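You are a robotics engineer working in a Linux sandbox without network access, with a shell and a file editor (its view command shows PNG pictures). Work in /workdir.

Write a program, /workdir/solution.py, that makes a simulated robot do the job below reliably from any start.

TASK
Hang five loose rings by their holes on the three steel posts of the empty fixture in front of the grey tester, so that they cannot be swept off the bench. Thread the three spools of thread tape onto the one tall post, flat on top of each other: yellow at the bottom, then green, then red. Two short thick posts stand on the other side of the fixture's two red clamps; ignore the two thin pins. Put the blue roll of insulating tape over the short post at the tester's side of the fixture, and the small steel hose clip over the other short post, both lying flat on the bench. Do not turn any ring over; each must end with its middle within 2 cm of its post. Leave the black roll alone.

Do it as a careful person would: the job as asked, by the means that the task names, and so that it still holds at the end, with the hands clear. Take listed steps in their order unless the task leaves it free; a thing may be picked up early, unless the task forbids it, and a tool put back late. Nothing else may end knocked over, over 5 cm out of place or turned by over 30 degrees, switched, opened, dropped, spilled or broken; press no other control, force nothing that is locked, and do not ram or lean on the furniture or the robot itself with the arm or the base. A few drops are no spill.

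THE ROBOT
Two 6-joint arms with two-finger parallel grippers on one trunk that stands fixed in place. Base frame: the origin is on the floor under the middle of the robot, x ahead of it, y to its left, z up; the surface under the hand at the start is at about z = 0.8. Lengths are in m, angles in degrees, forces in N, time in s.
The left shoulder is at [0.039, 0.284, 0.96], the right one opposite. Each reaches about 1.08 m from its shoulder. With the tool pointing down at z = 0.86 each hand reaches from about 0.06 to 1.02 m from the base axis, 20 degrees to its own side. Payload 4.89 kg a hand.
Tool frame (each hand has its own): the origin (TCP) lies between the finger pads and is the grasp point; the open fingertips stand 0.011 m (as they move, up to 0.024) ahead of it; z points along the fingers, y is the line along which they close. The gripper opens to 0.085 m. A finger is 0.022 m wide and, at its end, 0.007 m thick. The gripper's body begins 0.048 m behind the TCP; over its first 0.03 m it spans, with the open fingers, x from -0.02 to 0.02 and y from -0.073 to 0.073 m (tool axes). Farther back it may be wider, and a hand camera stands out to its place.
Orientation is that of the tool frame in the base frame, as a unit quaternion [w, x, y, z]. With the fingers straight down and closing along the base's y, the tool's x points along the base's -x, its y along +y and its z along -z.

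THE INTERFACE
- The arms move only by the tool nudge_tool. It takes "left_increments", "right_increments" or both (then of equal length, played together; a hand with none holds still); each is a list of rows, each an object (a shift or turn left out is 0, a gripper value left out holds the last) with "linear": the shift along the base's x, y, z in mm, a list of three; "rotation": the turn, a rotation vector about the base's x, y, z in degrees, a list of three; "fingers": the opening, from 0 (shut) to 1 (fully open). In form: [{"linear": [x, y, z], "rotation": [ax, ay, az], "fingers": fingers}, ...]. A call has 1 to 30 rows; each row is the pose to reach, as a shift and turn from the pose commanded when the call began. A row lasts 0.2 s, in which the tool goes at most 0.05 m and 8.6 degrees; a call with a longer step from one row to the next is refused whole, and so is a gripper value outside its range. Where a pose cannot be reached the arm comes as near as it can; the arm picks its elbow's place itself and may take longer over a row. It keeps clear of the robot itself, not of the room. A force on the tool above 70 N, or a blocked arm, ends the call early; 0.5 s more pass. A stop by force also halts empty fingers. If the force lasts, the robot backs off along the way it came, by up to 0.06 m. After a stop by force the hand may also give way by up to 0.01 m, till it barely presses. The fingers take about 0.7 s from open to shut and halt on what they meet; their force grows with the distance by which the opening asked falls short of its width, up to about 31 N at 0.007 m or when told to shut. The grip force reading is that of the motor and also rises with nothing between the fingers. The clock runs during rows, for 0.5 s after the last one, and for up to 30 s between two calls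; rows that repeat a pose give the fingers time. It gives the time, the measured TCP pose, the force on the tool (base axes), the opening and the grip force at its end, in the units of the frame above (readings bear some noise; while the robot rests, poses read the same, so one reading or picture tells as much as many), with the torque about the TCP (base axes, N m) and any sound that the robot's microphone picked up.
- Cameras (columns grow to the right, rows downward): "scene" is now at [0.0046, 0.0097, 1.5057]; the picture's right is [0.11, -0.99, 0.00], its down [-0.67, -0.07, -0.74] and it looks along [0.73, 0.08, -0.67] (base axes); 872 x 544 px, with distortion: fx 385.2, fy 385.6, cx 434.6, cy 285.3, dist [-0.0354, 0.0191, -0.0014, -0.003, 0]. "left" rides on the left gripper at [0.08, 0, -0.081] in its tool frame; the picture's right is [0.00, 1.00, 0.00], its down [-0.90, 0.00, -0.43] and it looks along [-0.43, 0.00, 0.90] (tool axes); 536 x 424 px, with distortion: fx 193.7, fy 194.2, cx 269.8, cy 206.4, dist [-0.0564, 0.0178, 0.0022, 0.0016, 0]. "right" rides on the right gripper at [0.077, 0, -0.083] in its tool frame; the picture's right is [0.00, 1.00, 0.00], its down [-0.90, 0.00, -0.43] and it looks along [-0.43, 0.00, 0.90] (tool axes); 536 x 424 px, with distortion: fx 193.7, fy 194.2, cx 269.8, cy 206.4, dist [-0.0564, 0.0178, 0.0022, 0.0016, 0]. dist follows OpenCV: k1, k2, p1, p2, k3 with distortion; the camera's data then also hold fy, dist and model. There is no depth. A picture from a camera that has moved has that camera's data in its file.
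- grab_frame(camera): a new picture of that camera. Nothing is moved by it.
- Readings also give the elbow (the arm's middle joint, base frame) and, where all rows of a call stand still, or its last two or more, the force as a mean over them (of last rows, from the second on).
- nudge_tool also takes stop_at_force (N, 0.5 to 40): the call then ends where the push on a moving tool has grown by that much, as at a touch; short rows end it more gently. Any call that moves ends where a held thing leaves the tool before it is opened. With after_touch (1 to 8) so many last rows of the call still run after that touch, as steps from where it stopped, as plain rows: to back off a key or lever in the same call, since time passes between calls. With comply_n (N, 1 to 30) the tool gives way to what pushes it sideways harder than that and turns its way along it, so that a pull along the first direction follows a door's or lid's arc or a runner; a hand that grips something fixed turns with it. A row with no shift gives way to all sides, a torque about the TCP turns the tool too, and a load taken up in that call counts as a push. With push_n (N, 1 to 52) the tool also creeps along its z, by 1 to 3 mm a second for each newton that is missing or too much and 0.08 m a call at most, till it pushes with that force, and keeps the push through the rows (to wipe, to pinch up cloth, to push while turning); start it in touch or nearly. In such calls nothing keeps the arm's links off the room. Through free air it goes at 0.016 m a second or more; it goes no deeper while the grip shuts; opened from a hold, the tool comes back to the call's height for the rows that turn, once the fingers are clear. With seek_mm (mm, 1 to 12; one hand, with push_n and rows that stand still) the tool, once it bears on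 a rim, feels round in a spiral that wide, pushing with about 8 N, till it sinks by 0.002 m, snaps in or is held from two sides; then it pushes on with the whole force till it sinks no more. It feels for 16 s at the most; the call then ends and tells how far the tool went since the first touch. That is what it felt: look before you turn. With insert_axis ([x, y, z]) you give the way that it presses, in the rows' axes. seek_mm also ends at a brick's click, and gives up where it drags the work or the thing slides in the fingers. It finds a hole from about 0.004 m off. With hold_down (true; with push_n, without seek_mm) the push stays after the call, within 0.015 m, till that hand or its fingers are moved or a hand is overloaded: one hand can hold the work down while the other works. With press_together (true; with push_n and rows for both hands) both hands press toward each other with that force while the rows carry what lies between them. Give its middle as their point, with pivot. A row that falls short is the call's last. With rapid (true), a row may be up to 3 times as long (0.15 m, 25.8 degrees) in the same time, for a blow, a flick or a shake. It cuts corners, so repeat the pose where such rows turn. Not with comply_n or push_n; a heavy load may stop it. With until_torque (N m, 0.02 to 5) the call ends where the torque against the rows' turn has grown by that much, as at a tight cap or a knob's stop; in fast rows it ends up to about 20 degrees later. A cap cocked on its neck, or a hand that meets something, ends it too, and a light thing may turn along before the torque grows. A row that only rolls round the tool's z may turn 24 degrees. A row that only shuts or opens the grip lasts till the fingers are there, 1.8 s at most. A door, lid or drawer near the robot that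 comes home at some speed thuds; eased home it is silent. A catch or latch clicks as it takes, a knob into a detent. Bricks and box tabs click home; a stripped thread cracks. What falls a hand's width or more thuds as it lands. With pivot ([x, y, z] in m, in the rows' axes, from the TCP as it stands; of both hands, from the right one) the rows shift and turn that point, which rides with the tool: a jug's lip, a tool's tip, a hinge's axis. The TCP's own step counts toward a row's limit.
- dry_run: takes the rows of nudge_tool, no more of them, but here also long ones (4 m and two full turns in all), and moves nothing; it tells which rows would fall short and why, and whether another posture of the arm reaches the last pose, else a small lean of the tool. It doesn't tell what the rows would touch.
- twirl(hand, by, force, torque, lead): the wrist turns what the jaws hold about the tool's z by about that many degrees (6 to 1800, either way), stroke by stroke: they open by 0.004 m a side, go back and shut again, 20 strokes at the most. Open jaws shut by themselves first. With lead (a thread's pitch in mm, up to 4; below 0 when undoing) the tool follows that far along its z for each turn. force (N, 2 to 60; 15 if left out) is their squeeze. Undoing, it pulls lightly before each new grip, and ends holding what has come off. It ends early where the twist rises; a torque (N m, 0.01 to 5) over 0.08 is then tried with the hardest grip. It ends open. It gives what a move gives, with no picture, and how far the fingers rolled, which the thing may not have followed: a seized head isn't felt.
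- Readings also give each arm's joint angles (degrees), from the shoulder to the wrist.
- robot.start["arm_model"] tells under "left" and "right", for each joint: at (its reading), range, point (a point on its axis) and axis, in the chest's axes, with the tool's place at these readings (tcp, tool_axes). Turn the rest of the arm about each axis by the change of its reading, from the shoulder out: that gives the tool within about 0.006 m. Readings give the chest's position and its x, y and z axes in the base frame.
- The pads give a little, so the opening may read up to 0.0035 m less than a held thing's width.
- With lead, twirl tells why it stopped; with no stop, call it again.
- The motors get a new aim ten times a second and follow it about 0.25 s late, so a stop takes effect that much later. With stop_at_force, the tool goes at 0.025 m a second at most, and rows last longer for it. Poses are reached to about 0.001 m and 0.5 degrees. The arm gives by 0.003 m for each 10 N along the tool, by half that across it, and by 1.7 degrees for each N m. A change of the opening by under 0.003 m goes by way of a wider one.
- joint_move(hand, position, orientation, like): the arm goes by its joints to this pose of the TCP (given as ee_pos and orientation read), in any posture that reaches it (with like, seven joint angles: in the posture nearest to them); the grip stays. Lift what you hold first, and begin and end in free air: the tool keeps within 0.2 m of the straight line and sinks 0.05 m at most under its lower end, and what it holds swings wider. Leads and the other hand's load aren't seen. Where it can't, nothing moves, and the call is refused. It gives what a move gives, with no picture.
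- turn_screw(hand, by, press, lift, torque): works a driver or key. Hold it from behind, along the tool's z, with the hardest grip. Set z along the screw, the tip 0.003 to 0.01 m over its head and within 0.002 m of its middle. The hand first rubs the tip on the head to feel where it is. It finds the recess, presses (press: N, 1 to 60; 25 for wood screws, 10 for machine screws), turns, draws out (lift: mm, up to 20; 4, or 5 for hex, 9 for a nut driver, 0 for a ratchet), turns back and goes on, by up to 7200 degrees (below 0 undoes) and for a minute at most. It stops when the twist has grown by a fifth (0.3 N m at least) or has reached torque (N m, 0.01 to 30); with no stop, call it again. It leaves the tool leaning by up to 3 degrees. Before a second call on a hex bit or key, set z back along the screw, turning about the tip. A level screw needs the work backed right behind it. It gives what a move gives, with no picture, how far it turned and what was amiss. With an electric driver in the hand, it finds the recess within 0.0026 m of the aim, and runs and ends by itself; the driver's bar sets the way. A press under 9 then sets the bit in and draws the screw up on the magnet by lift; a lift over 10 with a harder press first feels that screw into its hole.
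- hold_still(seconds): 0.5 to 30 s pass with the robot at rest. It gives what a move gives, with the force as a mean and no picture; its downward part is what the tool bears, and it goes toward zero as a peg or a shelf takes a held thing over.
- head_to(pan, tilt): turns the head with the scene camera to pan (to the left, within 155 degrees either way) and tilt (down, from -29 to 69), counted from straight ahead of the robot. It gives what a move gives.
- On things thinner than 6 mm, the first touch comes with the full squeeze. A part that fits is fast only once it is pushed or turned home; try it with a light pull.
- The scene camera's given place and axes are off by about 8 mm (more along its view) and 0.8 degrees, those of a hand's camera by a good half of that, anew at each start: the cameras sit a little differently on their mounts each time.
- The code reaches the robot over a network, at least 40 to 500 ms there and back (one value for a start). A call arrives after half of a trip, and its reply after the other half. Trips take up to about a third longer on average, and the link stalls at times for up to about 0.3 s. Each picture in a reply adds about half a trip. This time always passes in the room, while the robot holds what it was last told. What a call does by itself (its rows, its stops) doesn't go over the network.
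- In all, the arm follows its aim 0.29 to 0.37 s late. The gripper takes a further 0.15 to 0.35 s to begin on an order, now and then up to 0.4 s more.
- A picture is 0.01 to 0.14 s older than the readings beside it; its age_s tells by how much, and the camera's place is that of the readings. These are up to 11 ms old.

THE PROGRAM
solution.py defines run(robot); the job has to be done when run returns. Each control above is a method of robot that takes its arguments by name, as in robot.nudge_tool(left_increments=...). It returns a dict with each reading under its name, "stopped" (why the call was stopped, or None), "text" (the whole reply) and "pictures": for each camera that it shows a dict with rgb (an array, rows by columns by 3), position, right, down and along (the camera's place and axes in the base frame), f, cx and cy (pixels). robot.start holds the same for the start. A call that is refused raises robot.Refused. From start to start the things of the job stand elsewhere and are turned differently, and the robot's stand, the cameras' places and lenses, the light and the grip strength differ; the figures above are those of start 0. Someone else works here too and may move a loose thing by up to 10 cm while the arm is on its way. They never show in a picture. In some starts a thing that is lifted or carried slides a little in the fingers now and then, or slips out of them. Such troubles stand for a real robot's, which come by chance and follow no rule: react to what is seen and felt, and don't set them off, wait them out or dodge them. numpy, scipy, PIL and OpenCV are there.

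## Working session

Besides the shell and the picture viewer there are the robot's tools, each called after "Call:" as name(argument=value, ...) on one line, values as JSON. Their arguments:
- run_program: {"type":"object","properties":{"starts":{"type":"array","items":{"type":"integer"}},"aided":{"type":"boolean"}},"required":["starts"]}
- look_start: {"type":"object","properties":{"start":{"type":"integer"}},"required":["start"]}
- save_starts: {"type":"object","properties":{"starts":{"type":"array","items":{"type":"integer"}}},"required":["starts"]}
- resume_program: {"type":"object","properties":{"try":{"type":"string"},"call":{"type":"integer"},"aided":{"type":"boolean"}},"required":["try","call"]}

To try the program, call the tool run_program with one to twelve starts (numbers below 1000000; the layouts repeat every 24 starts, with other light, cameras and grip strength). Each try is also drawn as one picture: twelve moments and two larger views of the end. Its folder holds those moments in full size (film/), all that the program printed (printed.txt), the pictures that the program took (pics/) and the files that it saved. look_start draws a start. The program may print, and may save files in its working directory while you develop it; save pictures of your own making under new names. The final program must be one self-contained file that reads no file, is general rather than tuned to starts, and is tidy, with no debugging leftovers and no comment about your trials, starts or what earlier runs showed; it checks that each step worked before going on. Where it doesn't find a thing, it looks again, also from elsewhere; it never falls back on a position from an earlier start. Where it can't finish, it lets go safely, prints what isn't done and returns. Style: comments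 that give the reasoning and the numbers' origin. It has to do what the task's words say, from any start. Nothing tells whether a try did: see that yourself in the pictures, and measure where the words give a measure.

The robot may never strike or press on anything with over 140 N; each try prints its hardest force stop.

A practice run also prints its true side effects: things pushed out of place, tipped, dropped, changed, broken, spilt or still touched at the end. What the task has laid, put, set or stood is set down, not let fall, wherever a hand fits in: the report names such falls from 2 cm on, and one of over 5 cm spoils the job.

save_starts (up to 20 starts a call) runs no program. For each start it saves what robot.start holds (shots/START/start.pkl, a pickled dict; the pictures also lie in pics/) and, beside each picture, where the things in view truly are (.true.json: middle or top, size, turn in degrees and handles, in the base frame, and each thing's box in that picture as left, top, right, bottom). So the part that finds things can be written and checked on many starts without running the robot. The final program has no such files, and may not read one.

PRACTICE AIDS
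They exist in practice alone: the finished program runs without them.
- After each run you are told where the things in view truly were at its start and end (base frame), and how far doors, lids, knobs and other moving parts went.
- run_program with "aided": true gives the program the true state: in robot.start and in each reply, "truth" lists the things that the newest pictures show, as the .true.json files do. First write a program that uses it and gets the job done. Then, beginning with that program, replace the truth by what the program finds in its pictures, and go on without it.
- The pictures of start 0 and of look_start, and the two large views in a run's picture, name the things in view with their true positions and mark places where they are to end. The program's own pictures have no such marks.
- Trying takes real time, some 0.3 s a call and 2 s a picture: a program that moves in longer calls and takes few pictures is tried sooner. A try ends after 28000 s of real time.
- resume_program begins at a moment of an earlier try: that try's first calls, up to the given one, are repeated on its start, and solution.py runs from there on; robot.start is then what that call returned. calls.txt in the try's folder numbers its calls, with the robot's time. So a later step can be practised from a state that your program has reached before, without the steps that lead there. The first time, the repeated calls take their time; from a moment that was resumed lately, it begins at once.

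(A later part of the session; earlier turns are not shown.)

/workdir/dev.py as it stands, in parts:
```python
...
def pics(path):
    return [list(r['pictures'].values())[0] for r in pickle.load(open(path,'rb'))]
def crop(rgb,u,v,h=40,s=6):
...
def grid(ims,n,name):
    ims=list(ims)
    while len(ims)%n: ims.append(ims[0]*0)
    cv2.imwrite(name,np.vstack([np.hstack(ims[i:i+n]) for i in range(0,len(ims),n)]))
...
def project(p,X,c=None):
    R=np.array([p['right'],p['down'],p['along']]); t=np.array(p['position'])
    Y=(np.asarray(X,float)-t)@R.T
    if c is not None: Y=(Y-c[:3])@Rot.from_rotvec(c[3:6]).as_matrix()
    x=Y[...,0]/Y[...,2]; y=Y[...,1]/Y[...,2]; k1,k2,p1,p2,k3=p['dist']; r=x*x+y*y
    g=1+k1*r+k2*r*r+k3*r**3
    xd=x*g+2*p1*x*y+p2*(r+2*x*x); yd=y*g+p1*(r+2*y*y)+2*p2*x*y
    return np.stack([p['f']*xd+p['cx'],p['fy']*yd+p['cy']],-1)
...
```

Call:
run_program(starts=[4,23], aided=true)

```text
start 4: the program ran to its end; ended at 93 s after 65 calls; force stops 0; side effects: none; picture: runs/005_start4/film.png
truly, at the start (base frame, m): hose clip middle [0.615, 0.021, 0.804], turned -102.0 degrees; blue bench top top [0.86, 0.12, 0.8], turned -90.0 degrees; insulating tape middle [0.437, 0.005, 0.809], turned 148.0 degrees; thread tape spool middle [0.512, 0.18, 0.807], turned -152.0 degrees; thread tape spool middle [0.544, 0.05, 0.807], turned -90.0 degrees; thread tape spool middle [0.634, 0.1, 0.807], turned -90.0 degrees; loose bypass pump outlet elbow middle [0.603, 0.371, 0.851], turned to 0.0 degrees (shut 0.0, open -90.0); bypass pump middle [0.665, 0.455, 0.847], turned -90.0 degrees; loose bypass pump inlet elbow middle [0.727, 0.371, 0.851], turned to 0.0 degrees (shut 0.0, open -90.0); pressure switch pump middle [0.664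, -0.291, 0.847], turned -90.0 degrees; insulating tape middle [0.564, 0.26, 0.809], turned -90.0 degrees; test front clamp lever middle [0.645, 0.1, 0.851], turned to 42.0 degrees (shut 0.0, open 42.0); black pump lead middle [0.742, -0.197, 0.806]; red pump lead middle [0.739, -0.203, 0.806]; test front clamp arm middle [0.687, 0.1, 0.845], turned to 80.0 degrees (shut 0.0, open 80.0); loose bypass pump connector middle [0.773, 0.408, 0.807], turned -86.0 degrees
truly, at the end (base frame, m): hose clip middle [0.615, 0.021, 0.804], turned -102.0 degrees; blue bench top top [0.86, 0.12, 0.8], turned -90.0 degrees; insulating tape middle [0.437, 0.005, 0.809], turned 148.0 degrees; thread tape spool middle [0.512, 0.18, 0.807], turned -152.0 degrees; thread tape spool middle [0.544, 0.05, 0.807], turned -90.0 degrees; thread tape spool middle [0.634, 0.1, 0.807], turned -90.0 degrees; loose bypass pump outlet elbow middle [0.603, 0.371, 0.851], turned to 0.0 degrees (shut 0.0, open -90.0); long brass hose barb middle [0.596, -0.393, 0.851], turned 90.0 degrees; loose switch pump outlet elbow middle [0.603, -0.364, 0.851], turned to 0.0 degrees (shut 0.0, open -90.0); insulating tape middle [0.564, 0.26, 0.809], turned -90.0 degrees; pressure switch pump middle [0.664, -0.291, 0.847], turned -90.0 degrees; bypass pump middle [0.665, 0.455, 0.847], turned -90.0 degrees; loose bypass pump inlet elbow middle [0.727, 0.371, 0.851], turned to 0.0 degrees (shut 0.0, open -90.0); loose switch pump inlet elbow middle [0.727, -0.364, 0.851], turned to 0.0 degrees (shut 0.0, open -90.0); long brass hose barb middle [0.734, -0.393, 0.851], turned 90.0 degrees; test front clamp lever middle [0.645, 0.1, 0.851], turned to 42.0 degrees (shut 0.0, open 42.0)
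truly, parts that move: loose bypass pump outlet elbow turns from 0 (shut) to -90 (open) degrees: 0 at the start, 0 to 0 on the way, 0 at the end; loose bypass pump inlet elbow turns from 0 (shut) to -90 (open) degrees: 0 at the start, 0 to 0 on the way, 0 at the end; test front clamp lever turns from 0 (shut) to 42 (open) degrees: 42 at the start, 42 to 42 on the way, 42 at the end; test front clamp arm turns from 0 (shut) to 80 (open) degrees: 80 at the start, 80 to 80 on the way, 80 at the end; loose switch pump outlet elbow turns from 0 (shut) to -90 (open) degrees: 0 at the start, 0 to 0 on the way, 0 at the end; loose switch pump inlet elbow turns from 0 (shut) to -90 (open) degrees: 0 at the start, 0 to 0 on the way, 0 at the end; test rear clamp arm turns from 0 (shut) to 80 (open) degrees: 80 at the start, 80 to 80 on the way, 80 at the end; test rear clamp lever turns from 0 (shut) to 42 (open) degrees: 42 at the start, 42 to 42 on the way, 42 at the end
left [0.74 0.15 0.97] 19.3 [ 1.5 -1.7  2.4] [0. 0. 0.] None
left [0.7  0.15 0.95] 21.4 [-0.4  1.9  0.1] [-0.1  0.  -0. ] None
left [0.7336 0.1577 0.94  ] 24.2 [-1.3 -0.2 -0.8] [ 0.2 -0.3 -0.1] None
left [0.74 0.15 0.94] 26.6 [0.4 0.3 0.3] [0.  0.  0.2] None
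left [0.74 0.15 0.95] 29.2 [0.  0.3 0.2] [-0.1  0.2  0.2] None
left [0.75   0.1327 0.95  ] 32.7 [-0.5  0.8 -0.7] [ 0.3  0.3 -0.3] None
left [0.74 0.15 0.95] 37.1 [ 0.8 -1.   0.9] [ 0.1 -0.1  0.1] None
left [0.6  0.1  0.95] 39.7 [-0.5  0.1 -0.3] [0.  0.1 0. ] None
right [0.74 0.07 0.97] 57.2 [-2.   2.5 -0.5] [0. 0. 0.] None
right [0.7  0.07 0.95] 59.2 [ 1.2 -1.1  0.8] [ 0.2 -0.1 -0.1] None
right [0.7336 0.0623 0.94  ] 62.0 [ 0.6 -1.  -0.5] [-0.3 -0.3  0.1] None
right [0.74 0.07 0.94] 64.5 [-0.5  0.3  0.2] [0.  0.2 0. ] None
right [0.74 0.07 0.95] 67.1 [0.4 0.7 0.4] [-0.2 -0.1 -0.2] None
right [0.75   0.0873 0.95  ] 70.1 [-0.8 -1.9 -1.2] [ 0.6 -0.2  3.3] None
right [0.74 0.07 0.95] 74.6 [-0.3  0.   0.5] [-0.2  0.1  0.2] None
right [ 0.6  -0.1   0.95] 77.4 [ 0.1 -0.1 -0.2] [ 0.1  0.1 -0.1] None
[0.6002, -0.1001, 0.9499] [-0.001, 0.001, 1.0, 0.001] [-0.37, 0.01, 0.12]
[0.6002, -0.1001, 0.9499] [-0.001, 0.001, 1.0, 0.001] [0.22, -0.06, -0.11]
[0.6002, -0.1001, 0.9499] [-0.001, 0.001, 1.0, 0.001] [0.18, -0.19, 0.23]
right [ 0.6  -0.1   0.95] 81.5 [ 0.2 -0.1 -0.1] [ 0.1  0.1 -0.1] None
right [ 0.6  -0.1   0.95] 82.4 [-0.7 -0.2 -0.2] [ 0.1  0.1 -0.1] None
right [ 0.6  -0.1   0.92] 83.3 [ 0.4  0.8 -1.1] [ 0.  -0.1  0.3] None
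right [ 0.6 -0.1  0.9] 84.2 [-0.6  0.7 -0.7] [ 0.  -0.1 -0.1] None
right [ 0.601 -0.1    0.9  ] 85.1 [-0.3 -0.7  0.1] [ 0.  -0.2 -0.1] None
right [ 0.6 -0.1  0.9] 86.0 [ 0.7 -0.6  0.1] [ 0.  -0.2 -0.1] None
right [ 0.6   -0.101  0.9  ] 86.9 [-0.4  0.8  1. ] [ 0.   0.3 -0.1] None
right [ 0.6 -0.1  0.9] 87.8 [-0.4 -0.5  0. ] [ 0.  -0.2  0.3] None
right [ 0.6  -0.1   0.93] 88.9 [0.4 0.6 0.9] [ 0.   0.3 -0.1] None
right [ 0.6 -0.1  0.9] 90.0 [ 0.  -0.2  0.1] [ 0.  -0.1 -0.1] None

start 23: the program ran to its end; ended at 96 s after 65 calls; force stops 0; side effects: none; picture: runs/005_start23/film.png
truly, at the start (base frame, m): hose clip middle [0.692, -0.202, 0.804], turned -91.0 degrees; blue bench top top [0.91, 0.07, 0.8], turned -90.0 degrees; insulating tape middle [0.568, -0.288, 0.809], turned 15.0 degrees; thread tape spool middle [0.509, -0.017, 0.807], turned 139.0 degrees; thread tape spool middle [0.454, -0.149, 0.807], turned 8.0 degrees; thread tape spool middle [0.64, -0.048, 0.807], turned -90.0 degrees; pressure switch pump middle [0.714, -0.341, 0.847], turned -90.0 degrees; loose switch pump outlet elbow middle [0.653, -0.414, 0.851], turned to 0.0 degrees (shut 0.0, open -90.0); long brass hose barb middle [0.646, -0.443, 0.851], turned 90.0 degrees; insulating tape middle [0.57, 0.112, 0.809], turned -90.0 degrees; loose bypass pump outlet elbow middle [0.653, 0.321, 0.851], turned to 0.0 degrees (shut 0.0, open -90.0); loose switch pump inlet elbow middle [0.777, -0.414, 0.851], turned to 0.0 degrees (shut 0.0, open -90.0); red pump lead middle [0.789, -0.253, 0.806]; black pump lead middle [0.792, -0.247, 0.806]; long brass hose barb middle [0.784, -0.443, 0.851], turned 90.0 degrees; test front clamp lever middle [0.695, 0.05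, 0.851], turned to 42.0 degrees (shut 0.0, open 42.0)
truly, at the end (base frame, m): hose clip middle [0.692, -0.202, 0.804], turned -91.0 degrees; blue bench top top [0.91, 0.07, 0.8], turned -90.0 degrees; insulating tape middle [0.568, -0.288, 0.809], turned 15.0 degrees; thread tape spool middle [0.509, -0.017, 0.807], turned 139.0 degrees; thread tape spool middle [0.454, -0.149, 0.807], turned 8.0 degrees; thread tape spool middle [0.64, -0.048, 0.807], turned -90.0 degrees; loose bypass pump outlet elbow middle [0.653, 0.321, 0.851], turned to 0.0 degrees (shut 0.0, open -90.0); loose switch pump outlet elbow middle [0.653, -0.414, 0.851], turned to 0.0 degrees (shut 0.0, open -90.0); long brass hose barb middle [0.646, -0.443, 0.851], turned 90.0 degrees; pressure switch pump middle [0.714, -0.341, 0.847], turned -90.0 degrees; bypass pump middle [0.715, 0.405, 0.847], turned -90.0 degrees; loose bypass pump inlet elbow middle [0.777, 0.321, 0.851], turned to 0.0 degrees (shut 0.0, open -90.0); loose switch pump inlet elbow middle [0.777, -0.414, 0.851], turned to 0.0 degrees (shut 0.0, open -90.0); insulating tape middle [0.57, 0.112, 0.809], turned -90.0 degrees; long brass hose barb middle [0.784, -0.443, 0.851], turned 90.0 degrees; red pump lead middle [0.789, -0.253, 0.806]
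truly, parts that move: loose switch pump outlet elbow turns from 0 (shut) to -90 (open) degrees: 0 at the start, 0 to 0 on the way, 0 at the end; loose bypass pump outlet elbow turns from 0 (shut) to -90 (open) degrees: 0 at the start, 0 to 0 on the way, 0 at the end; loose switch pump inlet elbow turns from 0 (shut) to -90 (open) degrees: 0 at the start, 0 to 0 on the way, 0 at the end; test front clamp lever turns from 0 (shut) to 42 (open) degrees: 42 at the start, 42 to 42 on the way, 42 at the end; test front clamp arm turns from 0 (shut) to 80 (open) degrees: 80 at the start, 80 to 80 on the way, 80 at the end; loose bypass pump inlet elbow turns from 0 (shut) to -90 (open) degrees: 0 at the start, 0 to 0 on the way, 0 at the end; test rear clamp arm turns from 0 (shut) to 80 (open) degrees: 80 at the start, 80 to 80 on the way, 80 at the end; test rear clamp lever turns from 0 (shut) to 42 (open) degrees: 42 at the start, 42 to 42 on the way, 42 at the end
left [0.79 0.1  0.97] 19.9 [ 0.4 -0.2  0.3] [0. 0. 0.] None
left [0.75 0.1  0.95] 22.1 [ 0.1  0.  -0.8] [-0.2 -0.2 -0. ] None
left [0.7836 0.1077 0.94  ] 25.0 [-0.4 -0.1  0.2] [ 0.2 -0.2  0.1] None
left [0.79 0.1  0.94] 27.5 [-0.1  0.6  0.5] [ 0.2  0.2 -0. ] None
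left [0.79 0.1  0.95] 30.2 [ 0.2  0.1 -0. ] [-0.   0.1  0.1] None
left [0.8    0.0827 0.95  ] 33.8 [-0.7 -1.  -0.1] [ 0.  -0.1  0. ] None
left [0.79 0.1  0.95] 38.3 [ 0.6  0.8 -0.5] [ 0.   0.  -0.1] None
left [0.6  0.1  0.95] 41.0 [-0.2 -0.7  0.2] [ 0.  -0.1  0. ] None
right [0.79 0.02 0.97] 58.7 [ 0.8 -1.1 -0.1] [0. 0. 0.] None
right [0.75 0.02 0.95] 60.8 [-0.4  0.7  0.5] [0.3 0.2 0.2] None
right [0.7836 0.0123 0.94  ] 63.8 [-0.1 -0.3 -0.5] [ 0.1 -0.4 -0.2] None
right [0.79 0.02 0.94] 66.3 [ 0.  -0.   0.5] [-0.2 -0.2 -0. ] None
right [0.79 0.02 0.95] 69.0 [-0.2  0.5 -0.3] [0.2 0.2 0.1] None
right [0.8    0.0373 0.95  ] 71.7 [-3.1 -4.6 -1.1] [ 2.6  0.1 15.8] None
right [0.79 0.02 0.95] 76.6 [-0.3 -0.5  0.4] [ 0.2  0.2 -0. ] None
right [ 0.6  -0.1   0.95] 79.5 [0.5 0.1 0.2] [ 0.1 -0.1 -0.1] None
[0.6006, -0.0999, 0.9502] [0.001, 0.002, 1.0, 0.001] [0.08, -0.26, 0.11]
[0.6006, -0.0999, 0.9502] [0.001, 0.002, 1.0, 0.001] [0.0, 0.11, 0.04]
[0.6006, -0.0999, 0.9502] [0.001, 0.002, 1.0, 0.001] [0.06, 0.04, 0.01]
right [ 0.6  -0.1   0.95] 83.9 [-0.2  0.2  0.2] [ 0.1 -0.1  0.5] None
right [ 0.6  -0.1   0.95] 84.8 [-0.1  0.2  0.3] [-0.5 -0.1 -0.2] None
right [ 0.6  -0.1   0.92] 85.9 [-0.6 -0.7 -0.6] [ 0.1  0.  -0.1] None
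right [ 0.6 -0.1  0.9] 86.8 [-0.6 -0.4  0.1] [ 0.1 -0.1 -0.1] None
right [ 0.601 -0.1    0.9  ] 87.7 [ 0.8 -0.5  0.1] [0.1 0.3 0.5] None
right [ 0.6 -0.1  0.9] 88.6 [-0.4  0.4  0.5] [ 0.1 -0.1 -0.2] None
right [ 0.6   -0.101  0.9  ] 89.5 [-0.4  0.5 -1. ] [ 0.1 -0.1 -0.1] None
right [ 0.6 -0.1  0.9] 90.5 [ 0.5 -0.5 -0.1] [-0.5 -0.1 -0.1] None
right [ 0.6  -0.1   0.93] 91.6 [-0.1  0.2  0.7] [0.1 0.5 0.3] None
right [ 0.6 -0.1  0.9] 92.7 [-0.2  0.1 -0.2] [ 0.1 -0.1 -0.1] None
```

```bash
cd /workdir; python -c "
from dev import *
P=pics('runs/005_start4/log.pkl')
ims=[p['rgb'][:,:,::-1].copy() for p in P[1:]]
for i,a in enumerate(ims): cv2.putText(a,str(i+1),(5,20),0,0.7,(0,255,255),2)
grid(ims[:11],3,'v/m0.png')
P=pics('runs/005_start23/log.pkl')
ims=[p['rgb'][:,:,::-1].copy() for p in P[1:]]
for i,a in enumerate(ims): cv2.putText(a,str(i+1),(5,20),0,0.7,(0,255,255),2)
grid(ims[11:],3,'v/m1.png')
"
```

```text
(no output)
```

View /workdir/v/m0.png

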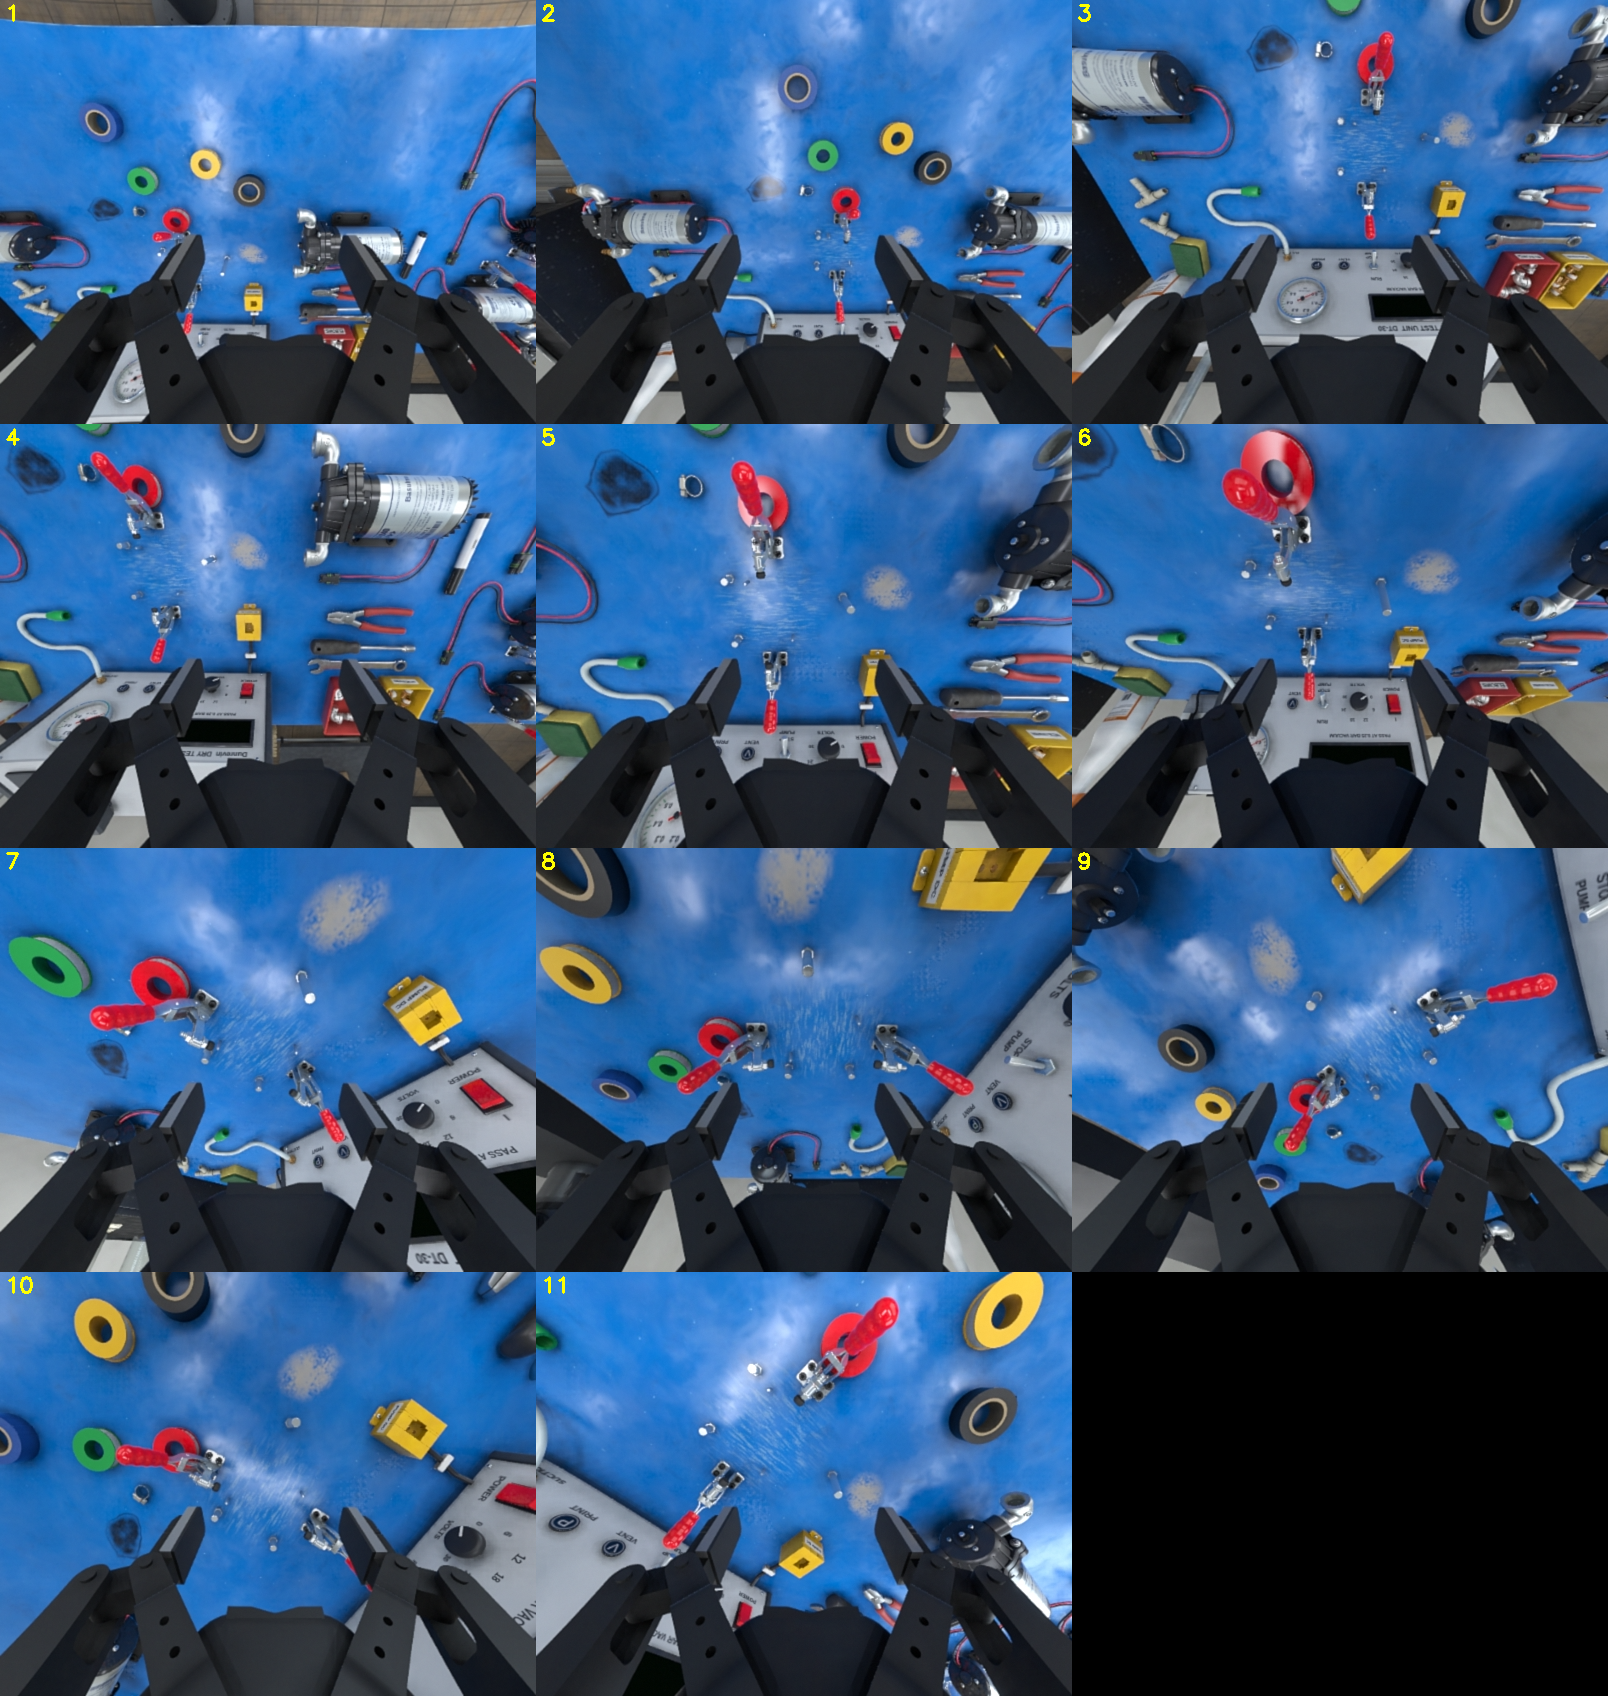

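View /workdir/v/m1.png

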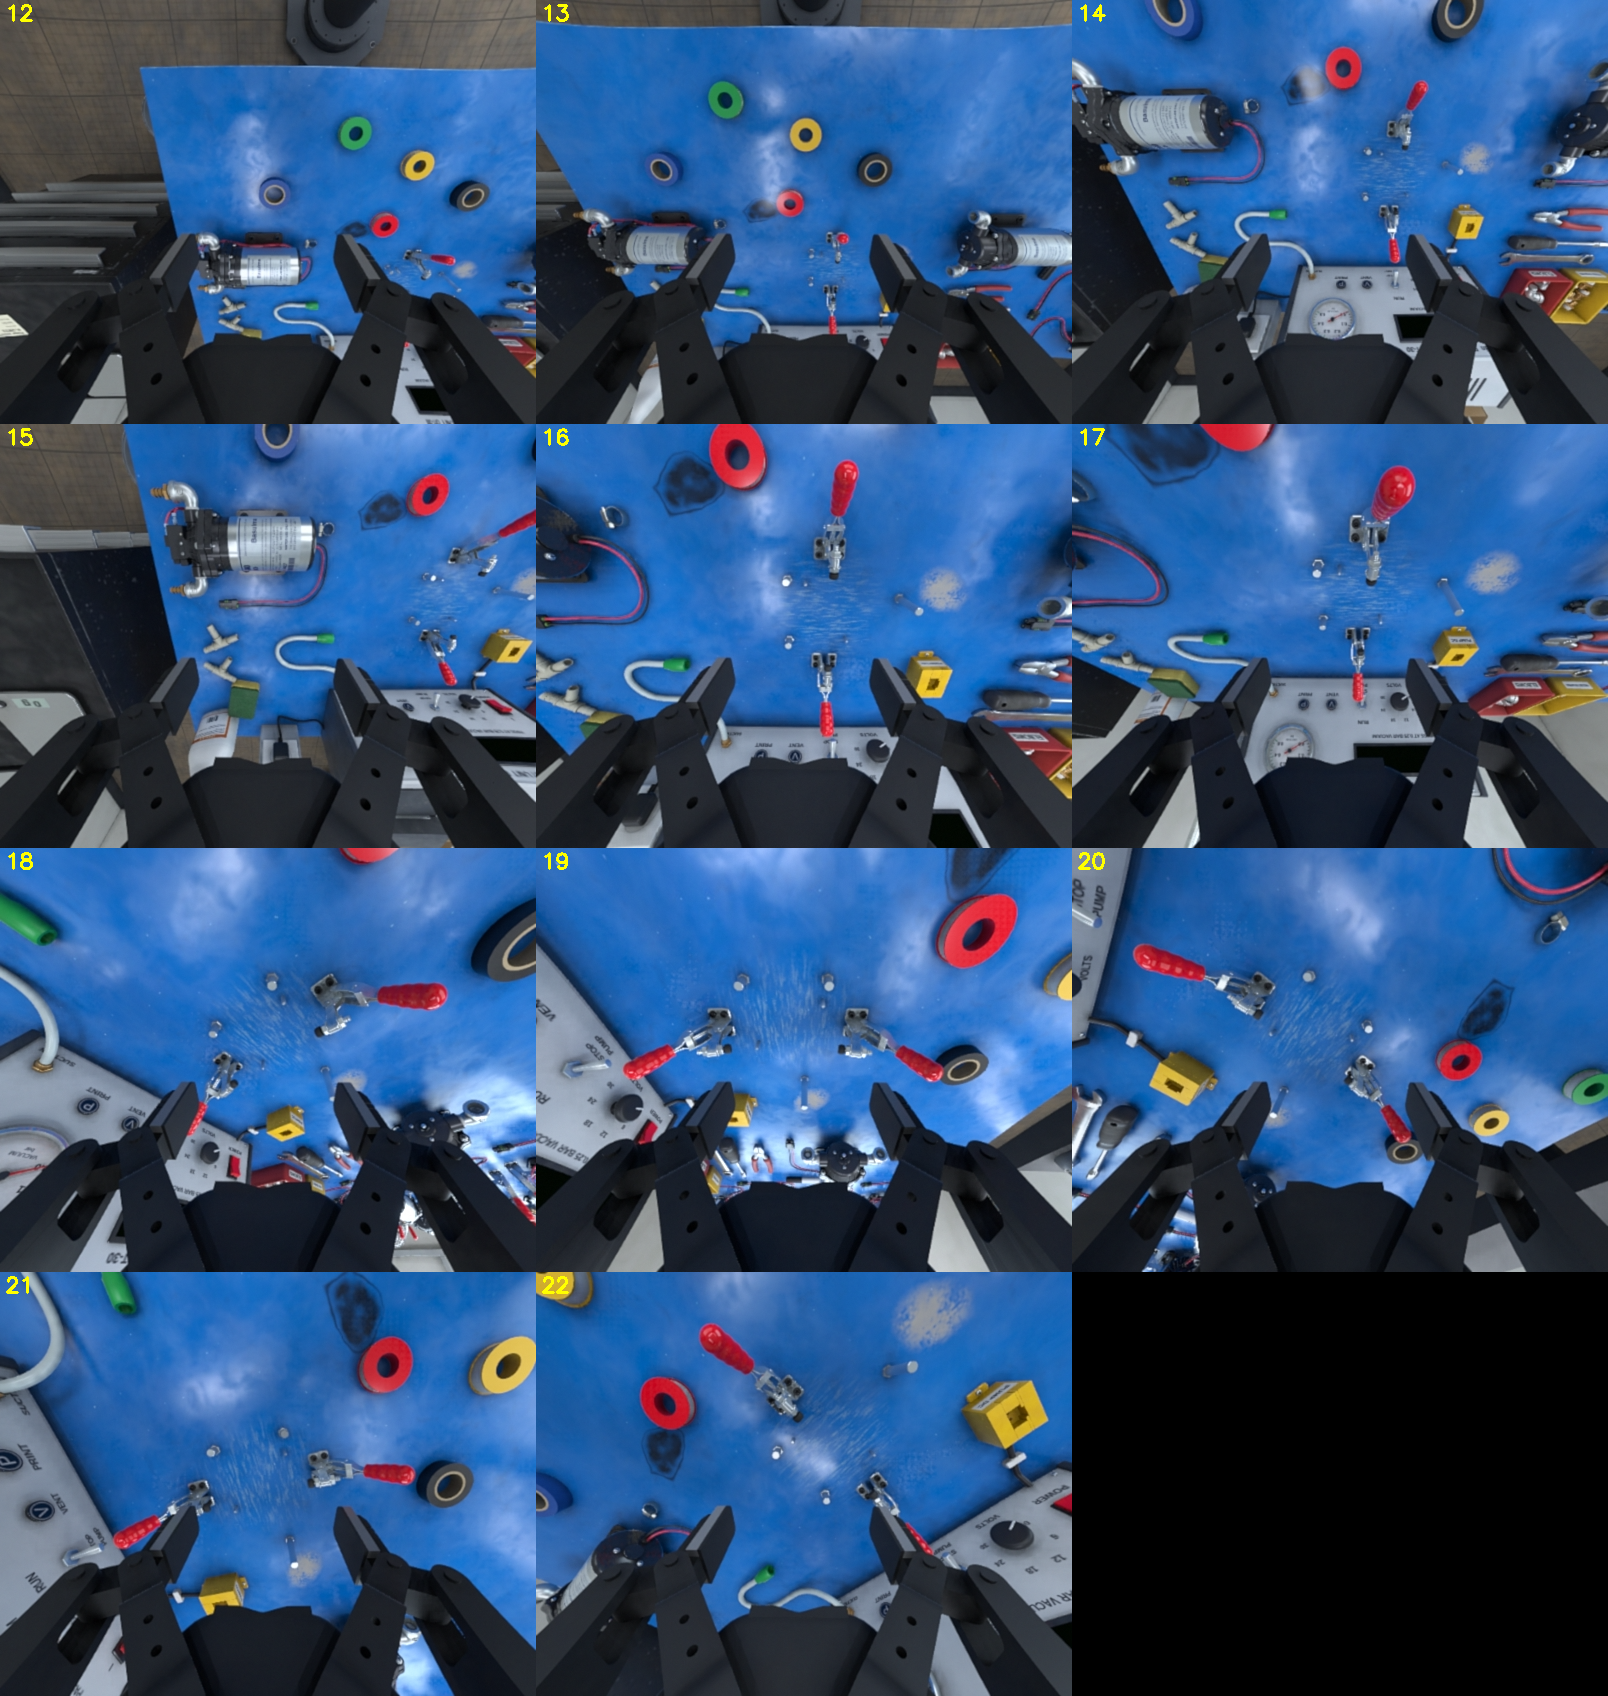

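View /workdir/runs/005_start4/film.png

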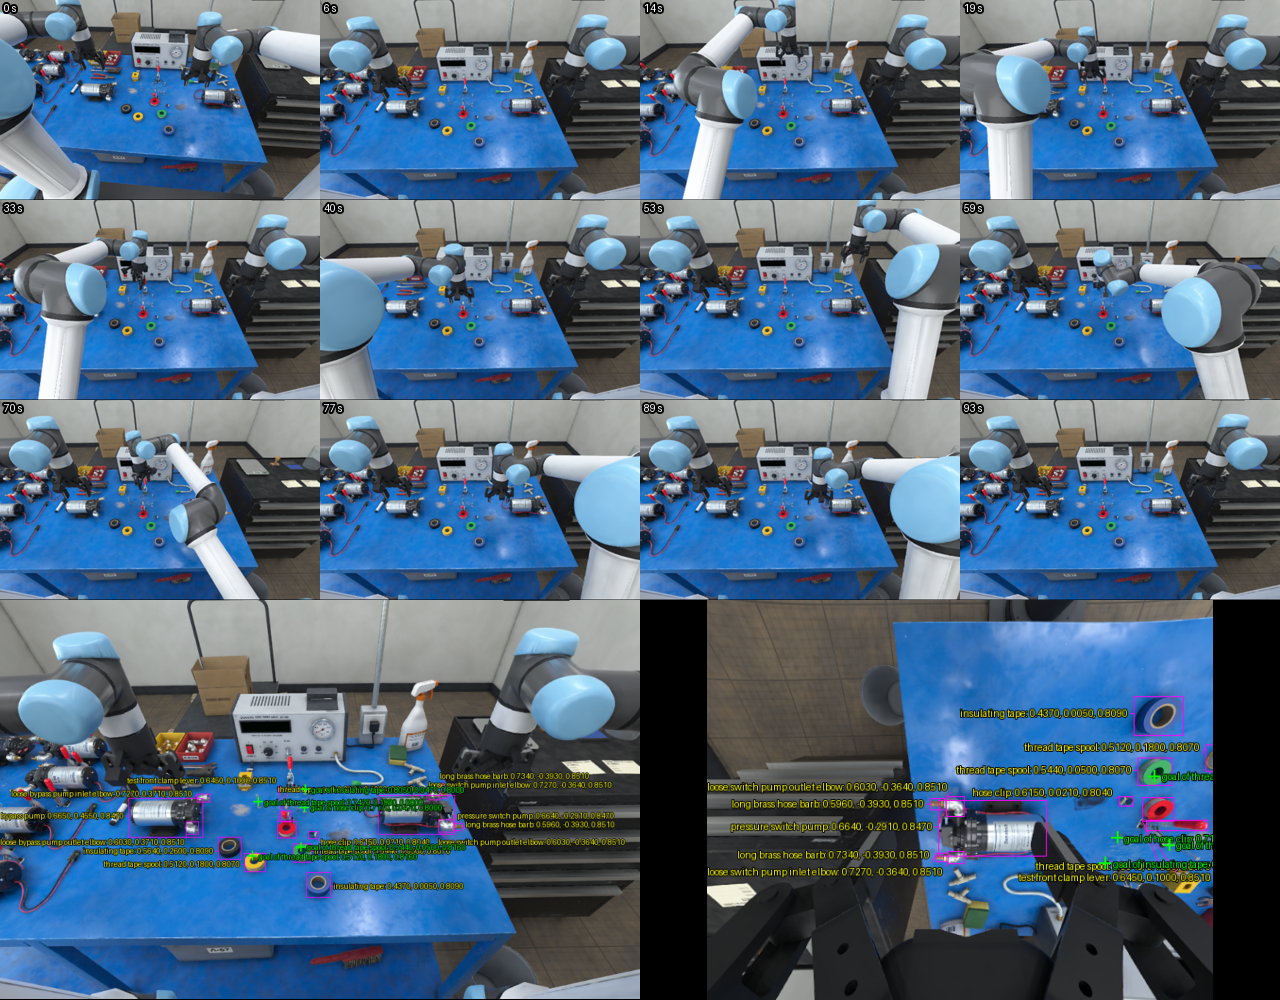

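```bash
cd /workdir; cat > cal_test.py <<'E'
from dev import *
import sys,time
from scipy.optimize import least_squares
def rays(p,uv,c):
    K=np.array([[p['f'],0,p['cx']],[0,p['fy'],p['cy']],[0,0,1]])
    n=cv2.undistortPointsIter(np.asarray(uv,float).reshape(-1,1,2),K,p['dist'],None,None,(3,20,1e-9)).reshape(-1,2)
    return np.c_[n,np.ones(len(n))]
def onplane(p,n,c,z):
    R=np.array([p['right'],p['down'],p['along']]); o=p['position']+c[:3]@R
    d=n@Rot.from_rotvec(c[3:6]).as_matrix().T@R
    s=(z-o[2])/d[:,2]
    return (o+d*s[:,None])[:,:2]
def calib(P,C,verbose=True):
    c=np.zeros(7); c[6]=0.8; res=0.001; half=0.22
    g=np.arange(-half,half,res)
    for it,rad in enumerate([16,4,3]):
        X=np.stack(np.broadcast_arrays(C[0]+g[:,None],C[1]+g[None,:],c[6]),-1)
        T=[];M=[];UV=[]
        for p in P:
            uv=project(p,X,c).astype(np.float32)
            R=np.array([p['right'],p['down'],p['along']]); Y=(X-p['position'])@R.T
            ok=(Y[...,2]>0.4*np.linalg.norm(Y,axis=-1))&(uv[...,0]>3)&(uv[...,0]<532)&(uv[...,1]>3)&((uv[...,1]<228)|((abs(uv[...,0]-269)<62)&(uv[...,1]<325)))
            im=cv2.remap(np.log(p['rgb'][...,:2].astype(np.float32).mean(2)+20),uv[...,0],uv[...,1],cv2.INTER_CUBIC)
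            im=cv2.GaussianBlur(im,(0,0),0.9)-cv2.GaussianBlur(im,(0,0),3)
            T.append(np.tanh(im/0.05)); M.append(cv2.erode(ok.astype(np.uint8),np.ones((27,27)),borderValue=0)); UV.append(uv)
        pairs=[]; h=11
        for i in range(len(P)):
            pts=cv2.goodFeaturesToTrack(T[i],120,0.005,14,mask=M[i],blockSize=15).reshape(-1,2).astype(int)
            for j in range(len(P)):
                if j==i: continue
                a=[];b=[]
                for u,v in pts:
                    if not M[j][v,u] or min(u,v)<h+rad or max(u,v)>=len(g)-h-rad: continue
                    s=cv2.matchTemplate(T[j][v-h-rad:v+h+rad+1,u-h-rad:u+h+rad+1],T[i][v-h:v+h+1,u-h:u+h+1],cv2.TM_CCOEFF_NORMED)
                    _,m,_,(x,y)=cv2.minMaxLoc(s)
                    if m<0.65 or not(0<x<2*rad and 0<y<2*rad): continue
                    dx=.5*(s[y,x-1]-s[y,x+1])/(s[y,x-1]-2*m+s[y,x+1]); dy=.5*(s[y-1,x]-s[y+1,x])/(s[y-1,x]-2*m+s[y+1,x])
                    a.append(X[v,u]); b.append(X[v,u]+[(y+dy-rad)*res,(x+dx-rad)*res,0])
                if a: pairs.append((i,j,rays(P[i],project(P[i],a,c),c),rays(P[j],project(P[j],b,c),c)))
        def f(c): return np.concatenate([(onplane(P[i],a,c,c[6])-onplane(P[j],b,c,c[6])).ravel()*1000 for i,j,a,b in pairs])
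        for fs in ([3,1,0.4] if it==0 else [0.3]):
            r=least_squares(f,c,loss='cauchy',f_scale=fs,x_scale=0.001); c=r.x
        e=np.linalg.norm(r.fun.reshape(-1,2),axis=1)
        if verbose: print(it,len(e),(e<0.7).sum(),np.median(e).round(2),(c[:3]*1000).round(2),np.degrees(c[3:6]).round(2),c[6].round(4))
    return c
if __name__=='__main__':
  for s in (4,23):
    L=pickle.load(open(f'runs/005_start{s}/log.pkl','rb')); P=pics(f'runs/005_start{s}/log.pkl')
    b=[t for t in L[0]['truth'] if 'bench top' in t['name']][0]['top']; F=np.array(b)+[-0.1,-0.02,0]
    for o in (1,12):
        t=time.time(); calib(P[o+4:o+11],F); print(time.time()-t)
        for sub in ([4,5,7,10],[6,8,9,10],[1,2,5,7,10]):
            c=calib([P[o+k] for k in sub],F,False); print('   sub',(c[:3]*1000).round(2),np.degrees(c[3:6]).round(2),c[6].round(4))
E
python cal_test.py
```

```text
0 1988 1430 0.41 [-1.99  3.34  0.5 ] [-0.39  0.51 -0.44] 0.8019
1 1885 1493 0.36 [-1.97  3.31  0.32] [-0.4   0.5  -0.44] 0.8019
2 1872 1494 0.36 [-1.93  3.28  0.23] [-0.41  0.49 -0.45] 0.8018
7.991875648498535
   sub [-2.37  2.81  0.56] [-0.49  0.59 -0.4 ] 0.8017
   sub [-1.54  2.74  3.2 ] [-0.51  0.41 -0.48] 0.8029
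   sub [-2.1   3.01 -1.55] [-0.5   0.5  -0.27] 0.801
0 2034 1384 0.45 [-0.82  5.01  6.25] [-0.2  -0.01  0.09] 0.8
1 1900 1462 0.38 [-0.86  4.96  6.06] [-0.22 -0.    0.09] 0.7998
2 1863 1464 0.38 [-0.88  4.94  5.97] [-0.22  0.    0.08] 0.7998
6.651104927062988
   sub [-1.27  4.22  8.63] [-0.27  0.15 -0.07] 0.8001
   sub [-0.08  5.74  9.78] [-0.05 -0.28  0.66] 0.8019
   sub [-1.21  4.47  5.73] [-0.26  0.11 -0.05] 0.799
0 2043 1650 0.29 [-5.32  0.44  2.56] [-0.39 -0.05  0.32] 0.8015
1 1911 1622 0.24 [-5.3   0.43  2.53] [-0.4  -0.06  0.33] 0.8014
2 1891 1621 0.24 [-5.29  0.43  2.49] [-0.4  -0.06  0.33] 0.8014
7.12952446937561
   sub [-5.44  0.53  0.36] [-0.43  0.    0.28] 0.801
   sub [-5.37  0.23  4.59] [-0.42 -0.02  0.29] 0.802
   sub [-5.7   0.47  1.08] [-0.42  0.02  0.48] 0.801
0 2103 1522 0.36 [ 2.38  4.79 -1.96] [-0.15  0.16 -0.34] 0.7993
1 2000 1602 0.29 [ 2.39  4.81 -2.18] [-0.15  0.16 -0.33] 0.7991
2 1962 1588 0.29 [ 2.39  4.8  -2.16] [-0.15  0.16 -0.33] 0.7991
6.99806547164917
   sub [2.25 4.19 1.73] [-0.18  0.17 -0.23] 0.8003
   sub [ 2.3   4.88 -4.31] [-0.11  0.17 -0.29] 0.7978
   sub [ 1.69  4.43 -1.21] [-0.17  0.3  -0.25] 0.7992
```

```bash
cd /workdir; python - <<'E'
import pickle
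for s in range(0,24,3):
    p=pickle.load(open(f'/workdir/shots/{s}/start.pkl','rb'))['pictures']
    print(s,[(p[c]['f'],p[c]['fy'],p[c]['cx'],p[c]['cy'],list(map(float,p[c]['dist']))) for c in ('left','scene')])
s=open('cal_test.py').read()
s=s.replace("    return c\n","    return c,pairs\n").split("if __name__")[0]
s+='''
def mod(n,k):
    x,y=n[:,0],n[:,1]; r=x*x+y*y
    g=1+k[0]+k[1]*r+k[2]*r*r
    return np.c_[x*g+k[3]+2*k[5]*x*y+k[6]*(r+2*x*x), y*(g+k[7])+k[4]+k[5]*(r+2*y*y)+2*k[6]*x*y, n[:,2]]
if __name__=='__main__':
  for s in (4,23):
    L=pickle.load(open(f'runs/005_start{s}/log.pkl','rb')); P=pics(f'runs/005_start{s}/log.pkl')
    b=[t for t in L[0]['truth'] if 'bench top' in t['name']][0]['top']; F=np.array(b)+[-0.1,-0.02,0]
    for o in (1,12):
        Q=P[o:o+11]
        c,pairs=calib(Q,F,False)
        for free in ([],[0],[0,3,4],[0,1,3,4],[0,1,2,3,4],[0,1,2,3,4,5,6,7]):
            def f(x):
                k=np.zeros(8); k[free]=x[7:]
                return np.concatenate([(onplane(Q[i],mod(a,k),x,x[6])-onplane(Q[j],mod(b,k),x,x[6])).ravel()*1000 for i,j,a,b in pairs])
            r=least_squares(f,np.r_[c,np.zeros(len(free))],loss='cauchy',f_scale=0.3,x_scale=0.001); x=r.x
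            e=np.linalg.norm(r.fun.reshape(-1,2),axis=1)
            print(s,o,len(e),np.median(e).round(3),(x[:3]*1000).round(2),np.degrees(x[3:6]).round(2),x[6].round(4),x[7:].round(4))
'''
open('cal2.py','w').write(s)
E
python cal2.py
```

```text
0 [(193.7, 194.2, 269.8, 206.4, [-0.0564, 0.0178, 0.0022, 0.0016, 0.0]), (385.2, 385.6, 434.6, 285.3, [-0.0354, 0.0191, -0.0014, -0.003, 0.0])]
3 [(193.7, 194.2, 269.8, 206.4, [-0.0564, 0.0178, 0.0022, 0.0016, 0.0]), (429.6, 430.1, 434.6, 285.3, [-0.0354, 0.0191, -0.0014, -0.003, 0.0])]
6 [(193.7, 194.2, 269.8, 206.4, [-0.0564, 0.0178, 0.0022, 0.0016, 0.0]), (371.5, 371.9, 434.6, 285.3, [-0.0354, 0.0191, -0.0014, -0.003, 0.0])]
9 [(193.7, 194.2, 269.8, 206.4, [-0.0564, 0.0178, 0.0022, 0.0016, 0.0]), (464.7, 465.2, 434.6, 285.3, [-0.0354, 0.0191, -0.0014, -0.003, 0.0])]
12 [(193.7, 194.2, 269.8, 206.4, [-0.0564, 0.0178, 0.0022, 0.0016, 0.0]), (446.2, 446.7, 434.6, 285.3, [-0.0354, 0.0191, -0.0014, -0.003, 0.0])]
15 [(193.7, 194.2, 269.8, 206.4, [-0.0564, 0.0178, 0.0022, 0.0016, 0.0]), (468.0, 468.4, 434.6, 285.3, [-0.0354, 0.0191, -0.0014, -0.003, 0.0])]
18 [(193.7, 194.2, 269.8, 206.4, [-0.0564, 0.0178, 0.0022, 0.0016, 0.0]), (432.4, 432.9, 434.6, 285.3, [-0.0354, 0.0191, -0.0014, -0.003, 0.0])]
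21 [(193.7, 194.2, 269.8, 206.4, [-0.0564, 0.0178, 0.0022, 0.0016, 0.0]), (383.4, 383.8, 434.6, 285.3, [-0.0354, 0.0191, -0.0014, -0.003, 0.0])]
4 1 4103 0.428 [-1.6   3.26 -1.98] [-0.46  0.39 -0.33] 0.8011 []
4 1 4103 0.425 [-1.61  3.24 -2.62] [-0.46  0.39 -0.32] 0.801 [-0.0023]
4 1 4103 0.381 [-1.83  2.97 -2.  ] [-0.32  0.31 -0.32] 0.801 [-0.0013  0.0025  0.0034]
4 1 4103 0.379 [-1.83  2.96 -1.99] [-0.3   0.3  -0.32] 0.801 [-0.0012 -0.0003  0.0026  0.0037]
4 1 4103 0.379 [-1.83  2.97 -1.99] [-0.3   0.3  -0.32] 0.801 [-0.0011 -0.0004  0.      0.0026  0.0037]
4 1 4103 0.375 [-1.81  2.83 -1.98] [-0.39  0.44 -0.32] 0.801 [-0.0006 -0.0007  0.      0.0002  0.0026 -0.0006 -0.0008 -0.0013]
4 12 3887 0.47 [-0.71  4.86  5.53] [-0.23  0.   -0.07] 0.7995 []
4 12 3887 0.47 [-0.71  4.86  5.52] [-0.24  0.   -0.07] 0.7995 [-0.]
4 12 3887 0.44 [-1.13  4.83  6.05] [-0.12 -0.06 -0.07] 0.7996 [0.0014 0.0028 0.0023]
4 12 3887 0.435 [-1.17  4.82  5.89] [-0.09 -0.01 -0.07] 0.7996 [ 0.001  -0.0009  0.002   0.0028]
4 12 3887 0.435 [-1.17  4.83  5.87] [-0.08 -0.   -0.07] 0.7995 [ 0.0011 -0.0018  0.0004  0.002   0.003 ]
4 12 3887 0.422 [-1.38  5.08  5.73] [-0.21  0.04 -0.  ] 0.7996 [ 0.0007 -0.0023  0.0006  0.0018 -0.0001 -0.0008 -0.0001  0.0004]
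23 1 4200 0.323 [-5.69  0.33  1.33] [-0.43  0.01  0.42] 0.801 []
23 1 4200 0.32 [-5.67  0.31  0.99] [-0.43  0.    0.43] 0.8009 [-0.0011]
23 1 4200 0.313 [-5.85  0.13  1.63] [-0.28 -0.04  0.44] 0.801 [0.0001 0.0016 0.0034]
23 1 4200 0.313 [-5.84  0.12  1.63] [-0.23 -0.07  0.44] 0.801 [ 0.0003 -0.0011  0.0021  0.0042]
23 1 4200 0.308 [-5.83  0.12  1.63] [-0.22 -0.08  0.44] 0.801 [ 0.0006 -0.0021  0.0004  0.0022  0.0045]
23 1 4200 0.305 [-5.81  0.15  1.63] [-0.27 -0.12  0.43] 0.801 [ 0.0006 -0.0025  0.0006  0.0028  0.0035 -0.0004  0.0002  0.0001]
23 12 4105 0.366 [ 1.96  4.69 -1.33] [-0.17  0.24 -0.27] 0.7995 []
23 12 4105 0.363 [ 1.85  4.6  -1.87] [-0.19  0.26 -0.28] 0.7994 [-0.0021]
23 12 4105 0.34 [ 1.65  4.63 -1.23] [-0.07  0.18 -0.27] 0.7995 [0.0002 0.0023 0.0021]
23 12 4105 0.34 [ 1.66  4.63 -1.22] [-0.07  0.18 -0.27] 0.7995 [0.0002 0.0001 0.0023 0.002 ]
23 12 4105 0.34 [ 1.66  4.62 -1.18] [-0.08  0.17 -0.27] 0.7995 [ 0.0002  0.001  -0.0005  0.0025  0.0019]
23 12 4105 0.339 [ 1.61  4.72 -1.27] [-0.12  0.23 -0.25] 0.7995 [-0.0002  0.0011 -0.0005  0.0016  0.0009 -0.0002 -0.0003  0.0004]
```

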